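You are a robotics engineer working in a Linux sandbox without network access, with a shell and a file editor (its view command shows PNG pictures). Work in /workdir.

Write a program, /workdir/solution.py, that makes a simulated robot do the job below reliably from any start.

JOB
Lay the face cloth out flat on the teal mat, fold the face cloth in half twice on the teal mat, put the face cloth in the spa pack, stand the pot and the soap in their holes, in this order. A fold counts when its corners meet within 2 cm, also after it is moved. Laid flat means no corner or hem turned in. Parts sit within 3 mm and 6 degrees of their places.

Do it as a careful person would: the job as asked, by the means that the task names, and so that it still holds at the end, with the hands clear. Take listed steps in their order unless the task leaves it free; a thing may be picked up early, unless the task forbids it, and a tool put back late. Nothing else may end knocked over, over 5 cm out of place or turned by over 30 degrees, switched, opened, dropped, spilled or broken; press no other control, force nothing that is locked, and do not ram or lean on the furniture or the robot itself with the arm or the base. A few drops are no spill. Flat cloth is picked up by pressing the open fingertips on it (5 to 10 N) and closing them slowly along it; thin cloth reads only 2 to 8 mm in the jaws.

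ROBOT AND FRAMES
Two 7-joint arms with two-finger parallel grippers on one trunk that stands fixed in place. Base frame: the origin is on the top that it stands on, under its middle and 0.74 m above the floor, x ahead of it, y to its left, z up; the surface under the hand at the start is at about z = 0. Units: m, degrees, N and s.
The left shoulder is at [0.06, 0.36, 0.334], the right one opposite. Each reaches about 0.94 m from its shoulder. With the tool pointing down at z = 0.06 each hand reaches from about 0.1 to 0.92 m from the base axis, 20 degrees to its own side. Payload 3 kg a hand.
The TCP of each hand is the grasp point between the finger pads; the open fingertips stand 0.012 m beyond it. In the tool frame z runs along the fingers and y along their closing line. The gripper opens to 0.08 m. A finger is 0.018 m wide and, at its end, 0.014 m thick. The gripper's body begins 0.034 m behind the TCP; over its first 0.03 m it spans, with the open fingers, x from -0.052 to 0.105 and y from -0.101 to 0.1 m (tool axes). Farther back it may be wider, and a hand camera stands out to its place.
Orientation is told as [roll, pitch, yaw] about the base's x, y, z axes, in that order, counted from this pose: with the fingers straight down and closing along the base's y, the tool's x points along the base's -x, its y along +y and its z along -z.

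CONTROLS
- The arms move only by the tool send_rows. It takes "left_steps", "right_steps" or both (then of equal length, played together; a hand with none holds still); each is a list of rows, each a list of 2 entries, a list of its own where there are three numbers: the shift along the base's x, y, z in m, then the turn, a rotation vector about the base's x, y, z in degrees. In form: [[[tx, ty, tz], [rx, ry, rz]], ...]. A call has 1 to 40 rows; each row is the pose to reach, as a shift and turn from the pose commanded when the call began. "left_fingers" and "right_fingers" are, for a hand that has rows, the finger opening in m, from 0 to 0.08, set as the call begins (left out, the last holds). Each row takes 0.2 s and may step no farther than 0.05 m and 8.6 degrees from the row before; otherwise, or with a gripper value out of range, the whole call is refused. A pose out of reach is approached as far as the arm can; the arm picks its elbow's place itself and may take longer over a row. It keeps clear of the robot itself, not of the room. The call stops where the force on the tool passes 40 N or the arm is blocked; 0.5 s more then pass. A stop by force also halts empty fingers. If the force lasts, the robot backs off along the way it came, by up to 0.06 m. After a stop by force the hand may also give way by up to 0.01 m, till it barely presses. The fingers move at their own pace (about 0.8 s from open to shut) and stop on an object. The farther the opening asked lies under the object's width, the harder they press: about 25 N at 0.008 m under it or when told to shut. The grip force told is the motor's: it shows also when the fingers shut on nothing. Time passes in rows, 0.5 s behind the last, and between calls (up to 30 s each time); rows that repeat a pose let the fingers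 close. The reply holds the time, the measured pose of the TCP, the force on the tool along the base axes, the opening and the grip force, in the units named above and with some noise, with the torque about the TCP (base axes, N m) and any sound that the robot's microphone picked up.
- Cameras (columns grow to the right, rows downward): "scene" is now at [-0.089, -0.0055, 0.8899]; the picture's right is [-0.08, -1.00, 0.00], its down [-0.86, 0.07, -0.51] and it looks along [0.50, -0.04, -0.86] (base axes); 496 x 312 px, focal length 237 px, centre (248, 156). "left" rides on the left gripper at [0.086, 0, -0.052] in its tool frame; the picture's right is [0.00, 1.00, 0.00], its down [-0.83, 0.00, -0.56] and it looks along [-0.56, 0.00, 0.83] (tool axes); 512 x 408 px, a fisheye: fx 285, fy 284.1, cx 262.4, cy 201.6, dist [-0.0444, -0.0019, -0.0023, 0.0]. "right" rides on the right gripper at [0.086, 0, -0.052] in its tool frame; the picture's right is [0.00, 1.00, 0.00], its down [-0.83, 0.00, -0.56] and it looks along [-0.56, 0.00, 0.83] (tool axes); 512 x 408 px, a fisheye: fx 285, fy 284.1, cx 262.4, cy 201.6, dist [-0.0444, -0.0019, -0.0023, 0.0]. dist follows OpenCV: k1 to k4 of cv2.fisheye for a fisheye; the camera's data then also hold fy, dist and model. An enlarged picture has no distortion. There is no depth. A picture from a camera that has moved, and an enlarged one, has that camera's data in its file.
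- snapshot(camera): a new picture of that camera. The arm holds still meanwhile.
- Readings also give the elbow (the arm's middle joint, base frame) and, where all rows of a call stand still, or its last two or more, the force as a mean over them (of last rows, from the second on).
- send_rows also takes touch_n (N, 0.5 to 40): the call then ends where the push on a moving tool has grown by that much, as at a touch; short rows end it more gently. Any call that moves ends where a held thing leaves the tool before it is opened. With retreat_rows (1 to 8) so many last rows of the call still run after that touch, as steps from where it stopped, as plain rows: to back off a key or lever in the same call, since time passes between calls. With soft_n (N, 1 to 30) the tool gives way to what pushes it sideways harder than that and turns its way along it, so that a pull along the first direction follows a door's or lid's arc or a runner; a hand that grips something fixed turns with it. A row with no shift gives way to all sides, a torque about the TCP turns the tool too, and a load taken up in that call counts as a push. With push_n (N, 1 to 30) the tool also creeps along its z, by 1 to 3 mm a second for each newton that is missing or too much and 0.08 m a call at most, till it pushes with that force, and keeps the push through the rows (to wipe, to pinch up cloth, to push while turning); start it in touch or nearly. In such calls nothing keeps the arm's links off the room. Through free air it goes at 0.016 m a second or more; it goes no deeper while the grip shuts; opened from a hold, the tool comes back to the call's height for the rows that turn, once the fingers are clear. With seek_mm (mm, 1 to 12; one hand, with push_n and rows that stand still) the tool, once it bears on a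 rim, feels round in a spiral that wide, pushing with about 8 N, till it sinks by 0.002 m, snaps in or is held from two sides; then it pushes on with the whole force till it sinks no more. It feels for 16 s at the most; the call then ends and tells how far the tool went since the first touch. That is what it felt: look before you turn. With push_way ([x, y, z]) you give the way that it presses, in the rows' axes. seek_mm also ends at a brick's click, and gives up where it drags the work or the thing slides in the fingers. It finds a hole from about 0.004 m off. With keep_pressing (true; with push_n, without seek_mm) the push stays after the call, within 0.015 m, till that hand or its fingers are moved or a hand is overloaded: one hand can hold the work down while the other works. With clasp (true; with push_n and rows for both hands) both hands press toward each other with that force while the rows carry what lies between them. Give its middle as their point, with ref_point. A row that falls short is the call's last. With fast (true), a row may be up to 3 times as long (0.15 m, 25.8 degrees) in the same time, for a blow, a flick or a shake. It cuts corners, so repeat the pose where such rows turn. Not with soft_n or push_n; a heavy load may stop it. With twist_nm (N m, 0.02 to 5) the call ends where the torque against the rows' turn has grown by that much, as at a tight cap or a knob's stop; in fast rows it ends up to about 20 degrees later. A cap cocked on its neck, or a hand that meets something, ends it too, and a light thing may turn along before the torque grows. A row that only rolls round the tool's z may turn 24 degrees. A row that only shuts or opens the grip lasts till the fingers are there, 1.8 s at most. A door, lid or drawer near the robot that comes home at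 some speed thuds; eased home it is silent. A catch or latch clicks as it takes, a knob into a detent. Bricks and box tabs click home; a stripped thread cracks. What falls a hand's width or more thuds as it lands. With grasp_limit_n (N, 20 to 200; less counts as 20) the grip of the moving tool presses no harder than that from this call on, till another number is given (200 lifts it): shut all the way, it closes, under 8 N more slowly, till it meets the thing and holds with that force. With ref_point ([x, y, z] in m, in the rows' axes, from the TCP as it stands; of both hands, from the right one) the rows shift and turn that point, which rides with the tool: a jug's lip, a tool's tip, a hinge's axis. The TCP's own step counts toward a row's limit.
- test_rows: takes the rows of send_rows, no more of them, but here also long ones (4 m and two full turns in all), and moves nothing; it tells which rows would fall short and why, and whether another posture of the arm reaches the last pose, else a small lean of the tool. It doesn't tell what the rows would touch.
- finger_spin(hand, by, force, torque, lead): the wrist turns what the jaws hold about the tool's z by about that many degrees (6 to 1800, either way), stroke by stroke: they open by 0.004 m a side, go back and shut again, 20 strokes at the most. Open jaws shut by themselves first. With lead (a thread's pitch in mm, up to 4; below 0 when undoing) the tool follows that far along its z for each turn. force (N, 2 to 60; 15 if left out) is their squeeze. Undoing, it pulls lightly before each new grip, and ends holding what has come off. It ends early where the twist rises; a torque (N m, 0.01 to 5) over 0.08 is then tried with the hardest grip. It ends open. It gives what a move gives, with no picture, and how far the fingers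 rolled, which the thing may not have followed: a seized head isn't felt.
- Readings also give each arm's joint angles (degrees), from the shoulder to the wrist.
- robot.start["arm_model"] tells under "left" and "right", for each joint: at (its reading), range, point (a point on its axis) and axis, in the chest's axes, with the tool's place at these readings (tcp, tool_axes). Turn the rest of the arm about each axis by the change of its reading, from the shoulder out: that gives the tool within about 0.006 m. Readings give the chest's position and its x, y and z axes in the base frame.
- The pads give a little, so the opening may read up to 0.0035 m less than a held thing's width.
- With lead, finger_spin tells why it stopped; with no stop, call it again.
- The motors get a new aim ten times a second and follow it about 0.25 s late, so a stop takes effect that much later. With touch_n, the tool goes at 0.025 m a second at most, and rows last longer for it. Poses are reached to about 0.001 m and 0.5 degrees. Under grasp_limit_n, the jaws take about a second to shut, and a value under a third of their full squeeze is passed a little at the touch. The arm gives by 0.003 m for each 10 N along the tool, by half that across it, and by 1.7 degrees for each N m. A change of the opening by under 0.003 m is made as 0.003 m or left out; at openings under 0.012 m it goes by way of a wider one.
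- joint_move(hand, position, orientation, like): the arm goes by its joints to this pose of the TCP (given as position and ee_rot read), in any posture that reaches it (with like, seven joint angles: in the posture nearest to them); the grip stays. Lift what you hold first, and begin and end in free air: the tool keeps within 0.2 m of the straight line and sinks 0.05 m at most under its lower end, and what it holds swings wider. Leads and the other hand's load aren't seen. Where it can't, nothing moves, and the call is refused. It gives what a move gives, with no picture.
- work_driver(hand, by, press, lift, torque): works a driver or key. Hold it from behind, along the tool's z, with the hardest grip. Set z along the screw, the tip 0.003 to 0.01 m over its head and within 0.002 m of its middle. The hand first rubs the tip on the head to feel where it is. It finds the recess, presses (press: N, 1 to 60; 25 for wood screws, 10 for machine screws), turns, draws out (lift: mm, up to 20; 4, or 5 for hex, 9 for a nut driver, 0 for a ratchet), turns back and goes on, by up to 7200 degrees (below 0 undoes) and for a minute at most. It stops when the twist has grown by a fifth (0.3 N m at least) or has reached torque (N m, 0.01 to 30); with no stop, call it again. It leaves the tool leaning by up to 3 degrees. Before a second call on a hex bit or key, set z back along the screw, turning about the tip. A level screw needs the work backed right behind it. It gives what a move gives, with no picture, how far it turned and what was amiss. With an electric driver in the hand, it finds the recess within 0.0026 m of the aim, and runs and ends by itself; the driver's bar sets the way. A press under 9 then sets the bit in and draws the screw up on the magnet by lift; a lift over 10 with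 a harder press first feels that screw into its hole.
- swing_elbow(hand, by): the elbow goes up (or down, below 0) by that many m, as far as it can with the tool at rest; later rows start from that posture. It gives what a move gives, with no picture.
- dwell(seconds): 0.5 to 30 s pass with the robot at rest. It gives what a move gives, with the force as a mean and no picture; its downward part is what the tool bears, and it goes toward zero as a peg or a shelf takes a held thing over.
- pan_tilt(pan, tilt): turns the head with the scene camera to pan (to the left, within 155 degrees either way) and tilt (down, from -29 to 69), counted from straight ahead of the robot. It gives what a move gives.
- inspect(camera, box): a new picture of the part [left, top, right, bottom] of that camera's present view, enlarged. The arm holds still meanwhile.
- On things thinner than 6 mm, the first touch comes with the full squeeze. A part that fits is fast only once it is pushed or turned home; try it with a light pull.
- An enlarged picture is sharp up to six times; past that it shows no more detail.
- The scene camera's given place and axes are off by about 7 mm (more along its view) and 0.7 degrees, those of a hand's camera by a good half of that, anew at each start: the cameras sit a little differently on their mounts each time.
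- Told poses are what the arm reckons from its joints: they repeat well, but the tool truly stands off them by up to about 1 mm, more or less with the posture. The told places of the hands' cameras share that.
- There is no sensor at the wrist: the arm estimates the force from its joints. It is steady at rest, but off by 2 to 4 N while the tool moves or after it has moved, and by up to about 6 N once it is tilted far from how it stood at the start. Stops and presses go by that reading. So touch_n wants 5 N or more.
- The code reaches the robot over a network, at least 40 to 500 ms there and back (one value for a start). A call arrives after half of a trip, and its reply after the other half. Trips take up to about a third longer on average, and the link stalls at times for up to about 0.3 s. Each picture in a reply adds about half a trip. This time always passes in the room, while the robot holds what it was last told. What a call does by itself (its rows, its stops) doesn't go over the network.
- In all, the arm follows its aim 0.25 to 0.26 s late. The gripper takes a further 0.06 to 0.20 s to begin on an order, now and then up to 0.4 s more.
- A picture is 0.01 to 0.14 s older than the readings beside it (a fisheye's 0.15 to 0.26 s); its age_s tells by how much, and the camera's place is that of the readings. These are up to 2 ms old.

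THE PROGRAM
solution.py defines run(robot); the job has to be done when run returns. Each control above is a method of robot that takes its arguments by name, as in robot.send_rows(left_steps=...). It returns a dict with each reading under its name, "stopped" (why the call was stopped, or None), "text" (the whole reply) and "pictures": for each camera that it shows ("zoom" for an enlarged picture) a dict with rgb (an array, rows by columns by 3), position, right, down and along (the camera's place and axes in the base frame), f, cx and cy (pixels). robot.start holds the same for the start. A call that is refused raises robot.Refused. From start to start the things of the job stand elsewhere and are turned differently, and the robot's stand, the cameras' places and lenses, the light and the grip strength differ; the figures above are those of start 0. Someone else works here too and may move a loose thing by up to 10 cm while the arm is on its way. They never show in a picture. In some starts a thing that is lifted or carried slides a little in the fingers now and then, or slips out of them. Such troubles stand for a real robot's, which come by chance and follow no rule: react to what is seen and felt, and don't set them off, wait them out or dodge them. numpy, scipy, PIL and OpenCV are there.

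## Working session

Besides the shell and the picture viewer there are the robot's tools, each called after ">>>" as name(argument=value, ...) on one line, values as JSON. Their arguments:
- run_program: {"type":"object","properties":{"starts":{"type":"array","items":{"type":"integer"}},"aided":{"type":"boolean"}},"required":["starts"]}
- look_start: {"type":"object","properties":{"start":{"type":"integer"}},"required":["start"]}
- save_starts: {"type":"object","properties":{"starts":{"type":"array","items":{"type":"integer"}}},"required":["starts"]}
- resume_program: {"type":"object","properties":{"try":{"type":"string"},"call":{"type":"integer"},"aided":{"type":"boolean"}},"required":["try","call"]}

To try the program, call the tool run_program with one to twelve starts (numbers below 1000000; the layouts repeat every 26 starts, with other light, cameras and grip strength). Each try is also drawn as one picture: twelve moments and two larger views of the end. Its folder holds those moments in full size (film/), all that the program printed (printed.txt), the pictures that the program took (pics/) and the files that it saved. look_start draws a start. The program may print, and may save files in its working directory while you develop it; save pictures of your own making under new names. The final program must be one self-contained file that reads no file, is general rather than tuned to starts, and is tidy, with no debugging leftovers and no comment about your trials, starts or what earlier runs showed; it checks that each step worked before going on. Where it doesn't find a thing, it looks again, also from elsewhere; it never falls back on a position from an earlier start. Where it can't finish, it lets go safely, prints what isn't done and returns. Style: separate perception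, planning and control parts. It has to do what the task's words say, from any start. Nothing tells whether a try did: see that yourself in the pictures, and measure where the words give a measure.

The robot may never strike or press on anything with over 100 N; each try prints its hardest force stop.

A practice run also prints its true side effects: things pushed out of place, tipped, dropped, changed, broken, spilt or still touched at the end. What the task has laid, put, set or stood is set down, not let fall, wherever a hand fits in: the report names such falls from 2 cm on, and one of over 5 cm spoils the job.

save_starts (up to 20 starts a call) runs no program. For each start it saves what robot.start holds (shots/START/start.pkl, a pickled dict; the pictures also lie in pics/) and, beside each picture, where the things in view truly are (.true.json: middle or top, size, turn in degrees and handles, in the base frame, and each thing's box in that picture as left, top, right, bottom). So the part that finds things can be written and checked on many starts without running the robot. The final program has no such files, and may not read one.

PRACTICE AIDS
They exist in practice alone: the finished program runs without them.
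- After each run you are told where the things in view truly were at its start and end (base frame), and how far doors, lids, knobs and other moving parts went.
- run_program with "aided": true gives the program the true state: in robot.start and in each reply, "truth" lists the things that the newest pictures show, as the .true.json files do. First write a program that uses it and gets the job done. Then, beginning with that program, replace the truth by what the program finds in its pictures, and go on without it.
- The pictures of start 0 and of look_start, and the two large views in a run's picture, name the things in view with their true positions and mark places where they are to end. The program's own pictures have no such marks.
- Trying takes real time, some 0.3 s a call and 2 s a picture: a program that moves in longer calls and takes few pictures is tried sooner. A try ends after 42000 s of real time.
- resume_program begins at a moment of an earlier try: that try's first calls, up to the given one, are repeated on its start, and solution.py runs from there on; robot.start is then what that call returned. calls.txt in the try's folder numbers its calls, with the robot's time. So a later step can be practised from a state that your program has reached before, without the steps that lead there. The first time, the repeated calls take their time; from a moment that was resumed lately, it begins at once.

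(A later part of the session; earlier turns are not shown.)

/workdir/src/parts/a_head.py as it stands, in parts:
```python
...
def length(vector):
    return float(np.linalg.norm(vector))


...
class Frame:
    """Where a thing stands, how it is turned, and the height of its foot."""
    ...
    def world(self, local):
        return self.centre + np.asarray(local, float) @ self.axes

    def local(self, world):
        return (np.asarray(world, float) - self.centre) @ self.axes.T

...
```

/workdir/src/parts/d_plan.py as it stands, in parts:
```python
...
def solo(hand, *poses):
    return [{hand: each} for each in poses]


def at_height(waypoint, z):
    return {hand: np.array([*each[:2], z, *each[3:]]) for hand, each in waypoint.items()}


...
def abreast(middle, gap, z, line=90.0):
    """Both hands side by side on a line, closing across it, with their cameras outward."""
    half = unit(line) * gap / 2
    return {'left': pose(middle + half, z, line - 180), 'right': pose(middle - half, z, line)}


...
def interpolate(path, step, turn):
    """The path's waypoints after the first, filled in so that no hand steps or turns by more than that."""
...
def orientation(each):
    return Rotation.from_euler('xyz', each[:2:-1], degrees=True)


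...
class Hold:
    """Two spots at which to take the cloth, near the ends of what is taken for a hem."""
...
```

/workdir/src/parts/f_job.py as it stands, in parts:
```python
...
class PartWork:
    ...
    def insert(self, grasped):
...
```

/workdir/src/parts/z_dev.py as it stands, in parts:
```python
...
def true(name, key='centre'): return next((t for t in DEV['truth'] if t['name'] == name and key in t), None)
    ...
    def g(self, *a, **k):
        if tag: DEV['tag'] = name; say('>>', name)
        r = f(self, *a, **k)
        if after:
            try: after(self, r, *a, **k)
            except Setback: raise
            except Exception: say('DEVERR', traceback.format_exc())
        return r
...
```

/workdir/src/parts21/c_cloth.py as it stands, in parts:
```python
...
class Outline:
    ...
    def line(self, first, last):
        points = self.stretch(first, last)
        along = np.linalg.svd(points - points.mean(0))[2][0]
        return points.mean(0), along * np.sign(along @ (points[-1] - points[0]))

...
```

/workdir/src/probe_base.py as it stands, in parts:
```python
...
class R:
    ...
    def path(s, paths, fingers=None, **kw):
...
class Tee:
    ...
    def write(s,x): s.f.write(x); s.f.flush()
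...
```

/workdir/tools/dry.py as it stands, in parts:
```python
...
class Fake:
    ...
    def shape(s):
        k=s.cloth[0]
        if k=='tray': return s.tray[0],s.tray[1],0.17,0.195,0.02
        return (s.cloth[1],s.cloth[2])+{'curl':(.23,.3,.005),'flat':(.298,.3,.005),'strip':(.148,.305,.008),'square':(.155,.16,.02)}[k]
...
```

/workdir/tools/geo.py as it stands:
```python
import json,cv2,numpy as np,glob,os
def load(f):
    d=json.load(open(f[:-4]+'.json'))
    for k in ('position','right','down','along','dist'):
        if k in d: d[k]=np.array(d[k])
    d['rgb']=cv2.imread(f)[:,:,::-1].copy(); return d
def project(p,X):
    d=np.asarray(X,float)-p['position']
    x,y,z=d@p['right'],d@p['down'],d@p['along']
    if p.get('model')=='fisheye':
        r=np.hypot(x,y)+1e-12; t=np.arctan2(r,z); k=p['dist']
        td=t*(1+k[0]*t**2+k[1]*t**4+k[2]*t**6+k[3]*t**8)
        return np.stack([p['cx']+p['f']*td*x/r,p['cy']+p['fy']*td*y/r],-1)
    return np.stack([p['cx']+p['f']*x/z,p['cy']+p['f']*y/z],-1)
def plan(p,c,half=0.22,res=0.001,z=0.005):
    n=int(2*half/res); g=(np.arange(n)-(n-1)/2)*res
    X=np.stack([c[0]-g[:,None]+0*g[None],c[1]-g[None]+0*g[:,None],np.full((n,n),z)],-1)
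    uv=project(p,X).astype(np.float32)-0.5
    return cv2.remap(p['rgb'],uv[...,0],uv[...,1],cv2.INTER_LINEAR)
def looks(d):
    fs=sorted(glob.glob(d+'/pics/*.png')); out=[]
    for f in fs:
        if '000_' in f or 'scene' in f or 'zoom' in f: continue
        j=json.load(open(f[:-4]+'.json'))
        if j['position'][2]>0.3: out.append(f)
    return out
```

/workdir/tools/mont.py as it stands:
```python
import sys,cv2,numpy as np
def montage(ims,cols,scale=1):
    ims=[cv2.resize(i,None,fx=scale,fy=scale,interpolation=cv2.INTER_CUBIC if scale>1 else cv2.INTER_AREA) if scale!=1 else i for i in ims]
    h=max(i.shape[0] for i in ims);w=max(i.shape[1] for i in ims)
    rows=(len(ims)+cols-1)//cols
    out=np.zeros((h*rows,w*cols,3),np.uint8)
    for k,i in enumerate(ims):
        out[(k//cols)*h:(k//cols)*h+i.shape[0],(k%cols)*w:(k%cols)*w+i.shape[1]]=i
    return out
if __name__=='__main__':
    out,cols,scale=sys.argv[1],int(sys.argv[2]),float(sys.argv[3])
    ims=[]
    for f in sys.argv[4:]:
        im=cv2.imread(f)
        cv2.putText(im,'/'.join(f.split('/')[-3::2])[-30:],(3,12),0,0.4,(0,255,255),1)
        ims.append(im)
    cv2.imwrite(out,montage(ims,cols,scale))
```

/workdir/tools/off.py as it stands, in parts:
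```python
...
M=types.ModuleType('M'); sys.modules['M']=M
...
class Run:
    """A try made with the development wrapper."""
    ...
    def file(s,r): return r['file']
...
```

```bash
cd /workdir; grep -hE "gather|pinch|carried" runs/022_start2/log.txt | cut -c1-120 | head -30; python3 - <<'EOF'
import json
T=json.load(open('/workdir/shots/0/pics/000_scene.true.json'))
print([t for t in T['things'] if t['name']=='face cloth'])
EOF
ls runs/022_start2/film | head -20; ls runs/022_start2/pics | wc -l
```

```text
  40   71.4 gather l [337, -286, 21] w4.2 g26
  40   71.4 pinch l [337, -286, 21] w4.2 g26
  42   74.1 carried l w4.2 g26
  51   91.7 gather r [472, -350, 21] w7.3 g9
  51   91.7 pinch r [472, -350, 21] w7.3 g9
  52   92.8 carried r w7.3 g10
  53   97.2 carried l w4.2 g27 r w7.0 g8
  55  101.0 carried l w4.2 g26 r w7.0 g9
  66  118.0 gather l [388, 46, 16] w4.2 g26 r [453, -214, 16] w3.8 g26
  66  118.0 pinch l [388, 46, 16] w4.2 g26 r [453, -214, 16] w3.8 g26
  67  121.4 carried l w3.8 g26 r w3.5 g26
  68  122.1 carried l w3.8 g26 r w3.5 g26
  78  139.2 gather l [486, 79, 16] w4.9 g17 r [500, -182, 16] w4.6 g26
  78  139.2 pinch l [486, 79, 16] w4.9 g17 r [500, -182, 16] w4.6 g26
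  79  142.9 carried l w4.6 g16 r w4.2 g26
  92  164.4 gather l [519, 65, 18] w11.5 g25
  92  164.4 pinch l [519, 65, 18] w11.5 g25
 116  204.0 gather l [526, -138, 25] w19.2 g26
 116  204.0 pinch l [526, -138, 25] w19.2 g26
 117  211.4 carried l w17.8 g22
 140  242.9 gather l [603, 539, 28] w5.9 g20
 140  242.9 pinch l [603, 539, 28] w5.9 g20
 141  248.6 carried l w5.6 g19
 154  272.3 gather l [498, 11, 19] w6.3 g8 r [332, -119, 17] w7.0 g4
 154  272.3 pinch l [498, 11, 19] w6.3 g8 r [332, -119, 17] w7.0 g4
 155  276.9 carried l w4.2 g26 r w4.2 g26
 157  280.1 carried l w4.2 g26 r w4.2 g26
 168  296.8 gather l [482, 140, 16] w4.2 g26 r [416, -120, 16] w7.3 g21
 168  296.8 pinch l [482, 140, 16] w4.2 g26 r [416, -120, 16] w7.3 g21
 169  300.1 carried l w3.8 g26 r w3.2 g26
[{'name': 'face cloth', 'centre': [0.298, -0.378, 0.018], 'corners': [[0.349, -0.494, 0.007], [0.415, -0.358, 0.007], [0.242, -0.256, 0.011], [0.174, -0.421, 0.016]], 'top_z': 0.048, 'own_corners': [[0.174, -0.421, 0.016], [0.349, -0.494, 0.007], [0.415, -0.358, 0.007], [0.242, -0.256, 0.011]], 'lies_open': 0.4, 'box': [305, 150, 354, 195]}]
00_0s.png
01_26s.png
02_68s.png
03_104s.png
04_151s.png
05_211s.png
06_317s.png
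07_437s.png
08_572s.png
09_632s.png
10_677s.png
11_755s.png
212
```

```bash
cd /workdir; cat > /tmp/z.py <<'EOF'
import sys; sys.path.insert(0,'/workdir/tools')
from off import *
ims=[]
for s,n in ((5,104),(1,128),(6,120),(9,156)):
    R=Run('022_start%d'%s); r=[r for r in R.rec if r['n']<=n and r['control']=='inspect'][-1]
    im=cv2.imread(R.file(r)); print(im.shape); ims.append(cv2.resize(im,(900,int(900*im.shape[0]/im.shape[1])),interpolation=cv2.INTER_CUBIC)[:800])
h=min(i.shape[0] for i in ims); ims=[i[:h] for i in ims]
cv2.imwrite('/workdir/view/m.png',np.vstack([np.hstack(ims[:2]),np.hstack(ims[2:])]))
EOF
python3 /tmp/z.py
```

```text
(512, 512, 3)
(512, 512, 3)
(512, 512, 3)
(512, 512, 3)
```

View /workdir/view/m.png

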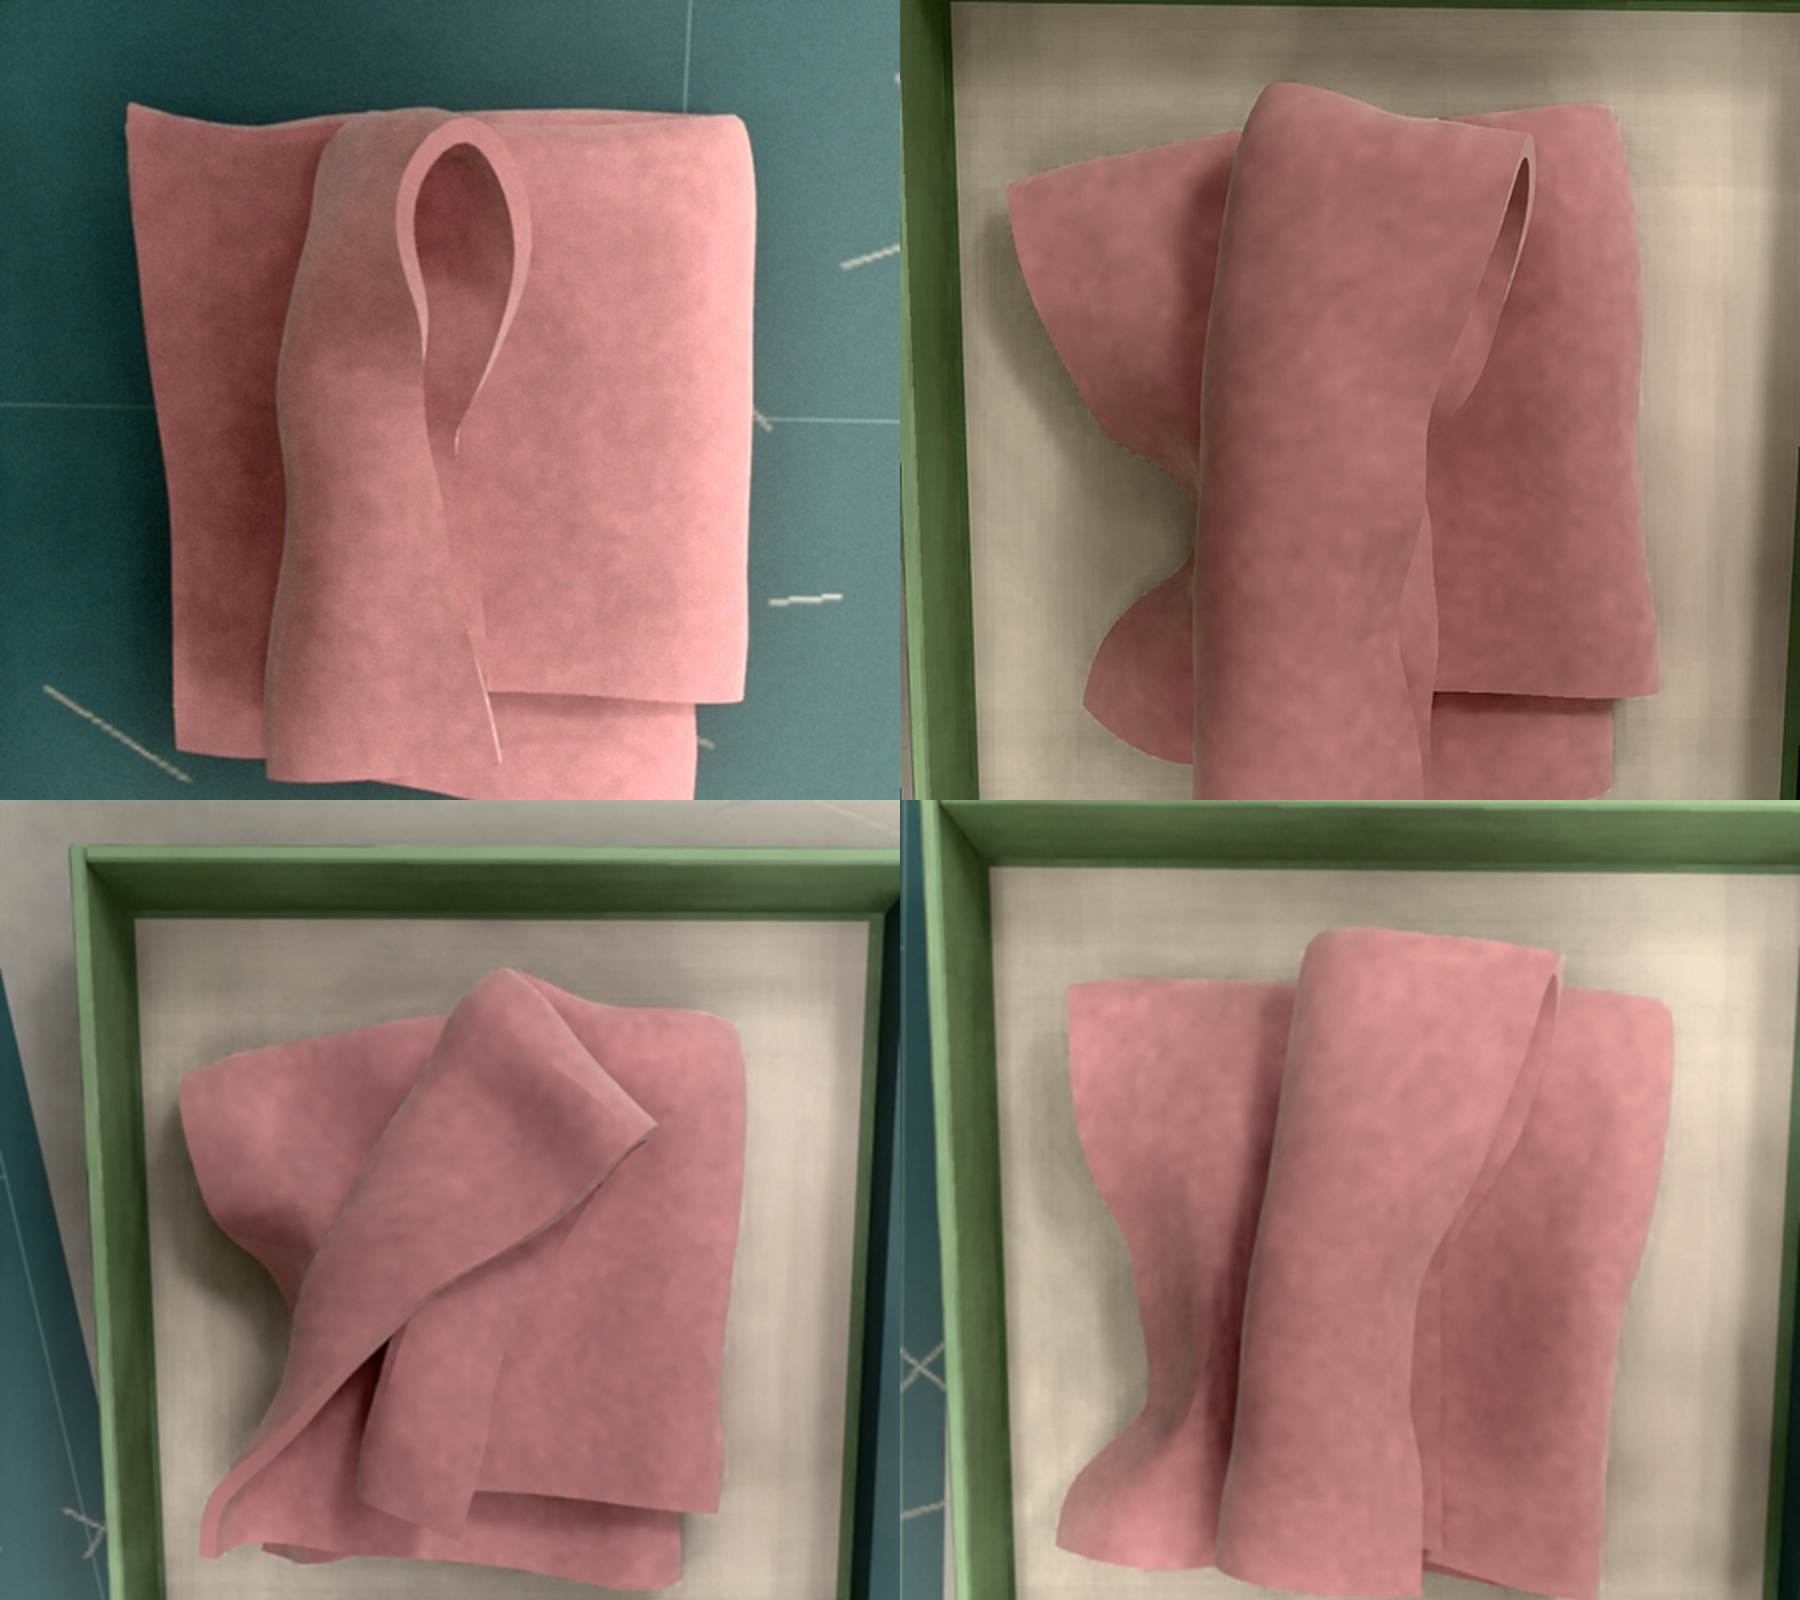

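```bash
mkdir -p /workdir/lab; cd /workdir/lab; cat > sim.py <<'EOF'
"""My own stand-in for the cloth and two grippers, for trying fold ideas."""
import sys,time,numpy as np,mujoco,cv2
sys.path.insert(0,'/workdir/tools')
from off import M
H=('left','right')
DEF=dict(n=(11,11),mass=0.04,edge='true',young=3e4,thick=0.002,mu=0.6,mat=0.8,pad=1.5,shear=0.5,bend=0.0,dt=0.002,solref=0.004,damp=0.0005,eq=0.004,stiff=0)
def xml(P):
    nx,ny=P['n']; hands=''; act=''
    for h in H:
        hands+=f'''<body name="{h}" gravcomp="1"><inertial pos="0 0 0" mass="1" diaginertia=".01 .01 .01"/>
        <joint name="{h}0" type="slide" axis="1 0 0" damping="160"/><joint name="{h}1" type="slide" axis="0 1 0" damping="160"/><joint name="{h}2" type="slide" axis="0 0 1" damping="120"/>
        <joint name="{h}3" axis="0 0 1" damping="1.2"/><joint name="{h}4" axis="0 1 0" damping="1.2"/><joint name="{h}5" axis="1 0 0" damping="1.2"/>
        <geom type="box" size=".05 .1 .015" pos="0 0 .049" contype="2" conaffinity="1"/>'''
        for s,f in((1,'a'),(-1,'b')):
            hands+=f'''<body gravcomp="1"><inertial pos="0 0 0" mass=".1" diaginertia="1e-4 1e-4 1e-4"/><joint name="{h}{f}" type="slide" axis="0 {s} 0" damping="30" armature="0.5"/>
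            <geom type="box" size=".009 .007 .023" pos="0 {s*.007} .011" contype="2" conaffinity="1" friction="{P['pad']}" solref="{P['solref']} 1" solimp=".95 .99 .001" condim="3"/></body>'''
        hands+='</body>'
        for i,k in enumerate((6600,6600,3300,34,34,34)): act+=f'<position joint="{h}{i}" kp="{k}"/>'
        act+=f'<position joint="{h}a" kp="6000" forcerange="-25 25"/><position joint="{h}b" kp="6000" forcerange="-25 25"/>'
    xs,ys=np.linspace(-.15,.15,nx),np.linspace(-.15,.15,ny); I=lambda i,j:i*ny+j; bodies=''; m=P['mass']/nx/ny
    for i in range(nx):
        for j in range(ny):
            bodies+=f'<body name="v{I(i,j)}" pos="{xs[i]} {ys[j]} 0"><inertial pos="0 0 0" mass="{m}" diaginertia="1e-8 1e-8 1e-8"/>'+''.join(f'<joint type="slide" axis="{a}" damping="{P["damp"]}"/>' for a in('1 0 0','0 1 0','0 0 1'))+f'<site name="s{I(i,j)}"/></body>'
    el=[]
    for i in range(nx-1):
        for j in range(ny-1):
            a,b,c,d=I(i,j),I(i+1,j),I(i+1,j+1),I(i,j+1)
            el+=[a,b,c,a,c,d] if not P.get('alt') or (i+j)%2 else [a,b,d,b,c,d]
    ten=''; eq=''; T=lambda a,b,k='',name='':f'<spatial {name} {k}><site site="s{a}"/><site site="s{b}"/></spatial>'
    if P['edge']=='warp':
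        for i in range(nx):
            for j in range(ny):
                for di,dj in((1,0),(0,1)):
                    if i+di<nx and j+dj<ny:
                        nm=f't{i}_{j}_{di}'; ten+=T(I(i,j),I(i+di,j+dj),name=f'name="{nm}"'); eq+=f'<tendon tendon1="{nm}" solref="{P["eq"]} 1"/>'
                if i+1<nx and j+1<ny and P['shear']: ten+=T(I(i,j),I(i+1,j+1),f'stiffness="{P["shear"]}"')+(T(I(i+1,j),I(i,j+1),f'stiffness="{P["shear"]}"') if not P.get('one') else '')
    elif P['edge']=='true': eq=f'<flex flex="cloth" solref="{P["eq"]} 1"/>'
    elif P['edge']=='vert': eq=f'<flexvert flex="cloth" solref="{P["eq"]} 1"/>'
    if P['bend']:
        for i in range(nx):
            for j in range(ny):
                for di,dj in((2,0),(0,2)):
                    if i+di<nx and j+dj<ny: ten+=T(I(i,j),I(i+di,j+dj),f'stiffness="{P["bend"]}"')
    ela=f'<elasticity young="{P["young"]}" poisson="0" thickness="{P["thick"]}" elastic2d="{P.get("e2d","bend")}" damping="{P.get("edamp",0)}"/>' if P['young'] else ''
    return f'''<mujoco><size memory="200M"/><option timestep="{P['dt']}" integrator="{P.get('integ','implicitfast')}" solver="{P.get('solver','CG')}" cone="{P.get('cone','elliptic')}" impratio="{P.get('imp',10)}" tolerance="1e-6" iterations="{P.get('it',60)}" jacobian="sparse"/>
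    <worldbody><geom type="plane" size="2 2 .1" friction="{P['mat']}" solref="{P['solref']} 1" solimp=".95 .99 .001" contype="1" conaffinity="3"/>{hands}{bodies}</worldbody>
    <deformable><flex name="cloth" dim="2" radius=".003" body="{' '.join(f'v{k}' for k in range(nx*ny))}" vertex="{'0 0 0 '*(nx*ny)}" element="{' '.join(map(str,el))}">
    <contact selfcollide="{P.get('self','auto')}" internal="false" condim="3" friction="{P['mu']}" solref="{P['solref']} 1" solimp=".95 .99 .001" contype="1" conaffinity="1"/>{ela}</flex></deformable>
    <tendon>{ten}</tendon><equality>{eq}<joint joint1="lefta" joint2="leftb"/><joint joint1="righta" joint2="rightb"/></equality><actuator>{act}</actuator></mujoco>'''
class Sim:
    def __init__(s,**k):
        s.P=dict(DEF,**k); s.m=mujoco.MjModel.from_xml_string(xml(s.P)); s.d=mujoco.MjData(s.m); s.n=s.P['n']; s.rest=s.m.body_pos[7:].copy(); s.frames=[]
        s.aim={'left':M.pose((.5,.5),.3,0),'right':M.pose((.5,-.5),.3,0)}; s.open={h:.08 for h in H}; s.want=dict(s.open); s.place((.5,0))
        for h in H: s.jump({h:s.aim[h]})
    def place(s,c,yaw=0,noise=0,rng=None):
        q=s.rest.copy(); q[:,:2]=M.Frame(np.array(c),yaw).world(q[:,:2]); q[:,2]=.003
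        if noise: q[:,:2]+=rng.normal(0,noise,q[:,:2].shape)
        s.d.qpos[16:]=(q-s.rest).ravel(); s.d.qvel[:]=0
    @property
    def V(s): return (s.rest+s.d.qpos[16:].reshape(-1,3)).reshape(*s.n,3)
    def corners(s): V=s.V; return np.array([V[0,0],V[-1,0],V[-1,-1],V[0,-1]])
    def q(s,p): return np.array([*p[:3],*np.radians(p[3:])])
    def jump(s,way,opening=None):
        for h,p in way.items():
            o=8*H.index(h); s.aim[h]=np.array(p,float)
            if opening is not None: s.open[h]=s.want[h]=opening
            s.d.qpos[o:o+6]=s.q(p); s.d.qpos[o+6:o+8]=s.open[h]/2; s.d.qvel[o:o+8]=0
    def pose(s,h): o=8*H.index(h); q=s.d.qpos[o:o+6]; return np.array([*q[:3],*np.degrees(q[3:])])
    def where(s,hs): return {h:s.aim[h].copy() for h in hs}
    def width(s,h): o=8*H.index(h); return s.d.qpos[o+6]+s.d.qpos[o+7]
    def force(s,h): return (s.pose(h)[2]-s.aim[h][2])*3300
    def tick(s,t=.02,speed=.1):
        for h in H:
            o=8*H.index(h); s.open[h]+=np.clip(s.want[h]-s.open[h],-speed*t,speed*t)
            s.d.ctrl[o:o+6]=s.q(s.aim[h]); s.d.ctrl[o+6:o+8]=s.open[h]/2
        mujoco.mj_step(s.m,s.d,int(round(t/s.P['dt'])))
    def wait(s,t):
        for _ in range(int(round(t/.02))): s.tick()
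    def move(s,path,step=.04,rest=.5):
        for way in M.interpolate([s.where(path[0]),*path],step,8):
            a=s.where(way)
            for k in range(1,11):
                for h in way: s.aim[h]=a[h]+(way[h]-a[h])*k/10
                s.tick()
        s.wait(rest)
    def press(s,hs,push,until):
        while not until():
            for h in hs: s.aim[h][2]-=np.clip((push-s.force(h))*.004,-.03,.03)*.02
            s.tick(speed=s.P.get('close',.06))
    def pinch(s,grip,opening,push=8):
        s.jump(M.at_height(grip,s.V[...,2].max()+.017),opening); hs=list(grip); t0=s.d.time
        s.press(hs,push,lambda:all(s.force(h)>.8*push for h in hs) or s.d.time>t0+3)
        for h in hs: s.want[h]=-.008
        t0=s.d.time; s.press(hs,0*push+push,lambda:s.d.time>t0+(opening+.008)/s.P.get('close',.06)+.1)
        return [round(s.width(h)*1000,1) for h in hs]
    def let_go(s,hs,opening=.05,up=.05):
        for h in hs: s.want[h]=opening
        s.wait(opening/.1+.3); s.move([{h:p+(0,0,up,0,0,0) for h,p in s.where(hs).items()}],.04,.2)
        s.jump({h:M.pose((.5,.5 if h=='left' else -.5),.3,0) for h in hs})
    def save(s): return (s.d.qpos.copy(),{h:p.copy() for h,p in s.aim.items()},dict(s.open),dict(s.want))
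    def load(s,st):
        mujoco.mj_resetData(s.m,s.d); s.d.qpos[:]=st[0]; s.aim={h:p.copy() for h,p in st[1].items()}; s.open,s.want=dict(st[2]),dict(st[3])
    def snap(s,label='',c=(.5,0)):
        """top view, view along x (y-z) and view along y (x-z)"""
        V=s.V; S=900; im=np.full((560,330,3),255,np.uint8); nx,ny=s.n
        prj=[lambda p:(165-(p[1]-c[1])*S,160-(p[0]-c[0])*S),lambda p:(165-(p[1]-c[1])*S,430-p[2]*S),lambda p:(165+(p[0]-c[0])*S,550-p[2]*S)]
        L=lambda f,a,b,col,w=1:cv2.line(im,tuple(int(x*16) for x in f(a)),tuple(int(x*16) for x in f(b)),col,w,cv2.LINE_AA,4)
        for k,f in enumerate(prj):
            segs=[((i,j),(i+di,j+dj)) for i in range(nx) for j in range(ny) for di,dj in((1,0),(0,1)) if i+di<nx and j+dj<ny]
            for a,b in sorted(segs,key=lambda e:V[e[0]][2]+V[e[1]][2]):
                hem=(a[0]==b[0] and a[0] in(0,nx-1)) or (a[1]==b[1] and a[1] in(0,ny-1)); base=np.array((200,60,0) if a[0]+b[0]<nx-1 else (0,60,220))
                if hem or k==0: L(f,V[a],V[b],tuple((base if hem else 255-(255-base)*.35).tolist()))
            for h in H:
                p=s.pose(h); R=M.orientation(p)
                if p[2]<.25:
                    for sg in(1,-1):
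                        w=s.width(h)/2; q=[p[:3]+R.apply((0,sg*y,z)) for y,z in((w,.03),(w,-.012),(w+.014,-.012),(w+.014,.03))]
                        for a,b in zip(q,q[1:]): L(f,a,b,(0,140,0))
        cv2.putText(im,label,(3,12),0,.4,(0,0,0),1); s.frames.append(im); return im
def sheet(frames,k=6,f='/workdir/view/m.png'):
    frames=list(frames)+[np.full_like(frames[0],255)]*(-len(frames)%k)
    cv2.imwrite(f,np.vstack([np.hstack(frames[i:i+k]) for i in range(0,len(frames),k)]))
mm=lambda v:np.round(np.asarray(v)*1000).astype(int).tolist()
SITE=np.array([.5,0]); X,Y=M.X,M.Y
def rep1(s):
    c=s.corners(); V=s.V
    return 'top %d left b-t %s right b-t %s size %s'%(V[...,2].max()*1000,mm((c[3]-c[2])[:2]),mm((c[0]-c[1])[:2]),mm(np.ptp(V.reshape(-1,3)[:,:2],axis=0)))
def spread(s): c=s.corners()[:,:2]; return max(M.length(a-b) for a in c for b in c)*1000
def rep2(s):
    q=s.corners(); q[:,:2]-=q[1,:2].copy()
    return 'top %d x %s y %s z %s SPREAD %d'%(s.V[...,2].max()*1000,mm(q[:,0]),mm(q[:,1]),mm(q[:,2]),spread(s))
def fold1(s,bias=(.001,.001),show=False):
    c=s.corners()[:,:2]; g=[(c[2]+c[3])/2+(bias[0],-.018),(c[0]+c[1])/2+(bias[1],.018)]
    grip=M.Hold(*g,X,True).waypoint; gap=M.length(g[0]-g[1]); cr=SITE-X*.06
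    w=s.pinch(grip,.04); show and s.snap('pinch')
    s.move([M.at_height(grip,.10),M.at_height(grip,.17),M.abreast(cr+X*.19,gap,.175)],.03); show and s.snap('hang')
    s.move([M.abreast(cr+X*a,gap,z) for a,z in((.16,.15),(.03,.041),(0,.026))],.025); show and s.snap('laid')
    s.let_go(H); return w
def fold2(s,show=False,short=.022,over=.001,back=.06,opening=.052):
    V=s.V; c=s.corners(); lane=max(c[2][0],c[3][0])-back; i=np.argmin(abs(V[s.n[0]//2+1:,-1,0]-lane))+s.n[0]//2+1
    inset=over+opening/2; start=np.array([lane,V[i,-1,1]-inset]); end=np.array([lane+.006,min(V[i,0,1],V[s.n[0]-1-i,0,1])+inset+opening/2+short])
    arc=((0,0),(.03,.04),(.25,.09),(.5,.11),(.75,.095),(.95,.06),(1,.045))
    grip,*path=M.solo('left',*[M.pose(start+(end-start)*f,z,0) for f,z in arc])
    w=s.pinch(grip,opening,10); show and s.snap('pinch'); s.move(path,.02); show and s.snap('over'); s.let_go(['left'],.07); return w
if __name__=='__main__':
    P=eval('dict(%s)'%(sys.argv[1] if len(sys.argv)>1 else '')); t=time.time(); s=Sim(**P); s.wait(.1)
    w=fold1(s,show=True); s.snap('strip'); print(w,rep1(s),'sim %.1f real %.0f'%(s.d.time,time.time()-t),flush=True)
    w=fold2(s,show=True); s.snap('square'); print(w,rep2(s),'sim %.1f real %.0f'%(s.d.time,time.time()-t))
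    sheet(s.frames,7)
EOF
timeout 550 python3 sim.py
```

```text
[np.float64(-8.3), np.float64(-8.2)] top 30 left b-t [-267, -51] right b-t [-295, -54] size [328, 348] sim 8.1 real 8
[np.float64(-5.9)] top 126 x [-286, 0, -106, -184] y [7, 0, 60, 215] z [3, 3, 111, 41] SPREAD 285 sim 15.7 real 13
```

View /workdir/view/m.png

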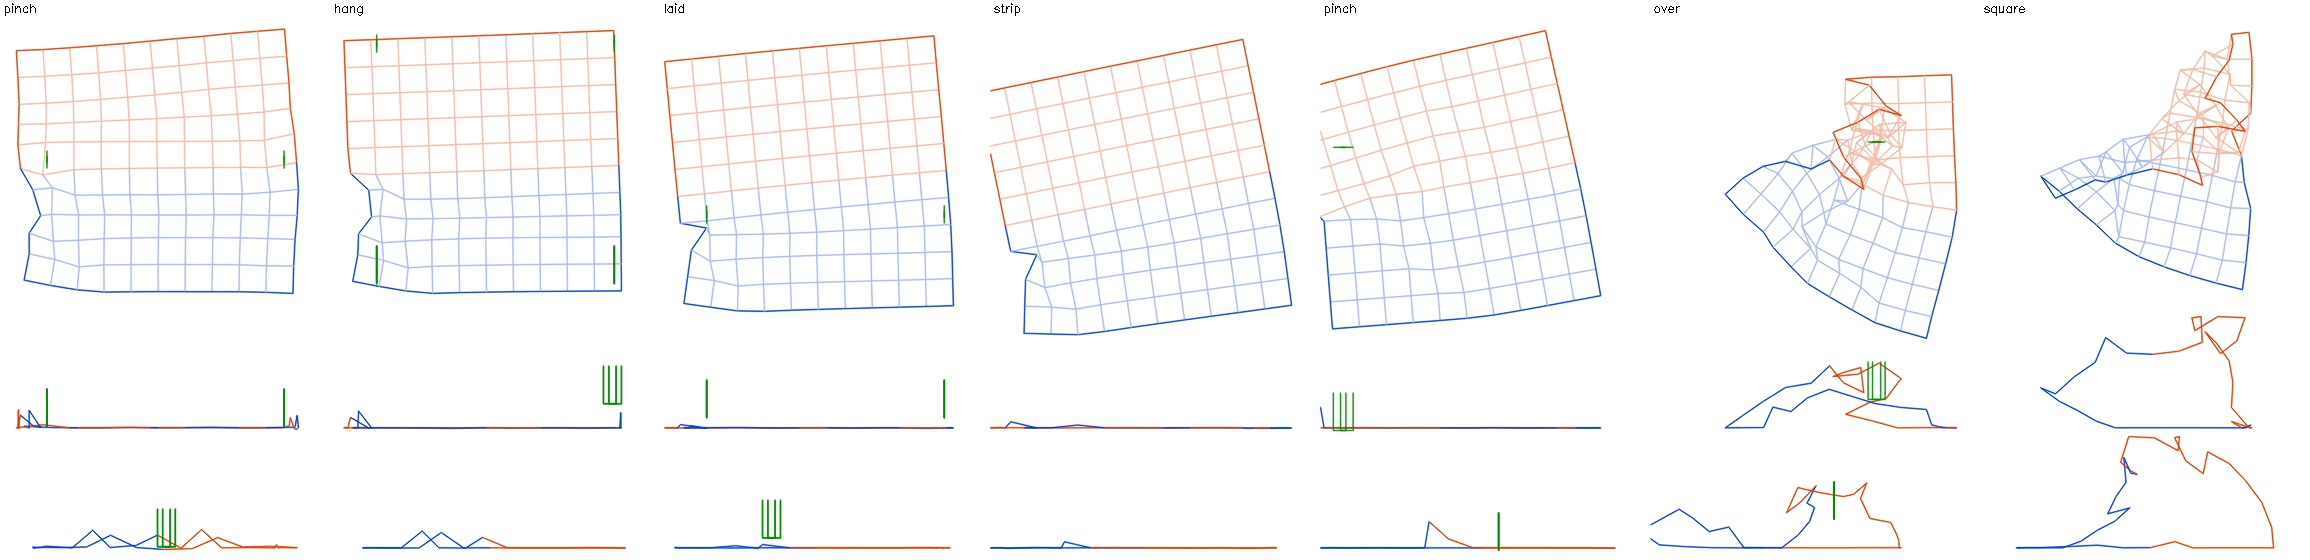

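```bash
cd /workdir/lab; python3 - <<'EOF'
import re
s=open('sim.py').read()
s=s.replace('''+f'<site name="s{I(i,j)}"/></body>\'''','''+f'<site name="s{I(i,j)}"/><geom size=".003" mass="0" contype="0" conaffinity="4" friction="{P["mat"]}" solref="{P["solref"]} 1" solimp="{P["simp"]}"/></body>\'''')
s=s.replace('solimp=".95 .99 .001"','''solimp="{P['simp']}"''')
s=s.replace('contype="1" conaffinity="3"/>{hands}','contype="4" conaffinity="2"/>{hands}')
s=s.replace("stiff=0)","stiff=0,simp='.99 .999 .001',solver='Newton')")
open('sim.py','w').write(s)
EOF
cat > t0.py <<'EOF'
from sim import *
s=Sim(**eval('dict(%s)'%sys.argv[1])); t=time.time(); s.wait(.2); print(s.d.ncon,s.d.nefc,s.d.solver_niter[0],time.time()-t,abs(s.d.qvel).max())
EOF
python3 t0.py "" ; timeout 500 python3 sim.py
```

```text
121 685 0 0.0823979377746582 5.7574130609908054e-15
[np.float64(-7.2), np.float64(-7.2)] top 2 left b-t [-300, -1] right b-t [-300, -1] size [300, 301] sim 8.0 real 17
[np.float64(-6.5)] top 2 x [-300, 0, -3, -303] y [-3, 0, 300, 297] z [3, 3, 3, 3] SPREAD 424 sim 14.7 real 39
```

View /workdir/view/m.png

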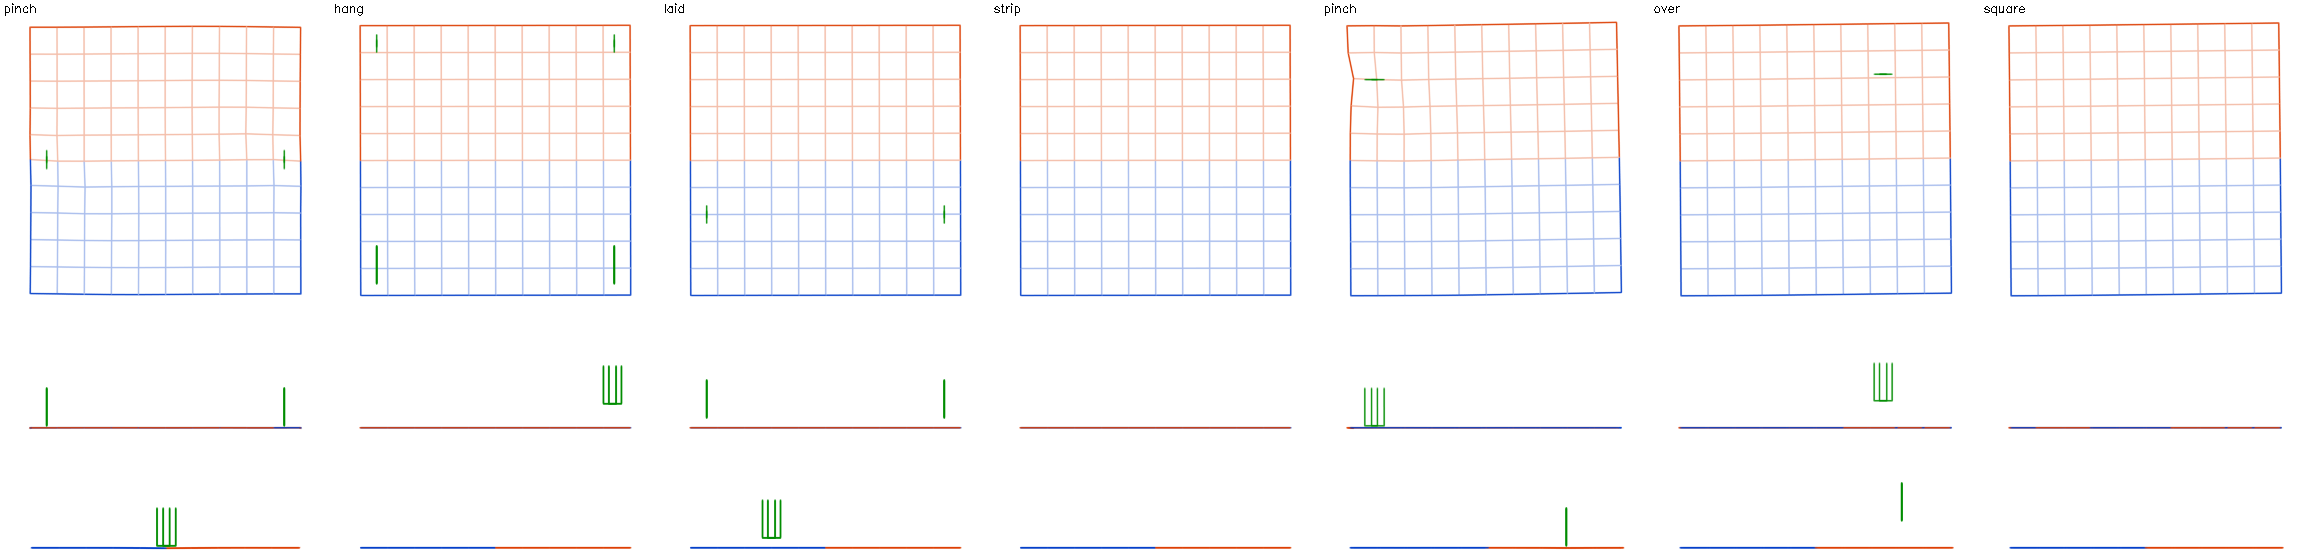

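```bash
cd /workdir/lab; python3 - <<'EOF'
s=open('sim.py').read()
s=s.replace('''        for h in hs: s.want[h]=-.008
''','''        for h in hs: s.want[h]=-.008
        V=s.V.reshape(-1,3)
        for h in hs:
            p=s.pose(h); l=M.Frame(p[:2],p[3]).local(V[:,:2]); s.d.xfrc_applied[7:,2]+=((abs(l[:,0])<.035)&(abs(l[:,1])<opening/2-.002))*s.P['mass']/len(V)*9.81*s.P.get('lift',4)
        t0=s.d.time; s.press(hs,push,lambda:s.d.time>t0+.2); s.d.xfrc_applied[:]=0
''')
open('sim.py','w').write(s)
EOF
cat > t1.py <<'EOF'
from sim import *
from multiprocessing import Pool
def job(a):
    t=time.time(); s=Sim(**eval('dict(%s)'%a)); s.wait(.1)
    w=fold1(s,show=True); s.snap(a[:55]); o='%s\n   %s %s'%(a,list(map(float,w)),rep1(s))
    if min(w)>0: w=fold2(s,show=True); s.snap('square'); o+='\n   %s %s'%(list(map(float,w)),rep2(s))
    print(o,'real %.0f'%(time.time()-t),flush=True); return (s.frames+[np.full_like(s.frames[0],255)]*7)[:7]
if __name__=='__main__':
    F=Pool(2).map(job,sys.argv[1:],1); sheet([f for fs in F for f in fs],7)
EOF
timeout 560 python3 t1.py "" "edge='warp',shear=0.5" "edge='vert'" "edge='warp',shear=2,n=(13,13)"
```

```text
edge='warp',shear=0.5
   [-7.7, -7.6] top 2 left b-t [-300, 0] right b-t [-300, 0] size [302, 300] real 16

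   [-7.7, -7.7] top 2 left b-t [-300, -1] right b-t [-300, -1] size [300, 301] real 19
edge='vert'
   [-7.6, -7.7] top 2 left b-t [-295, 4] right b-t [-295, 5] size [302, 307] real 48
edge='warp',shear=2,n=(13,13)
   [-7.3, -7.4] top 2 left b-t [-300, 0] right b-t [-300, 0] size [302, 300] real 47
```

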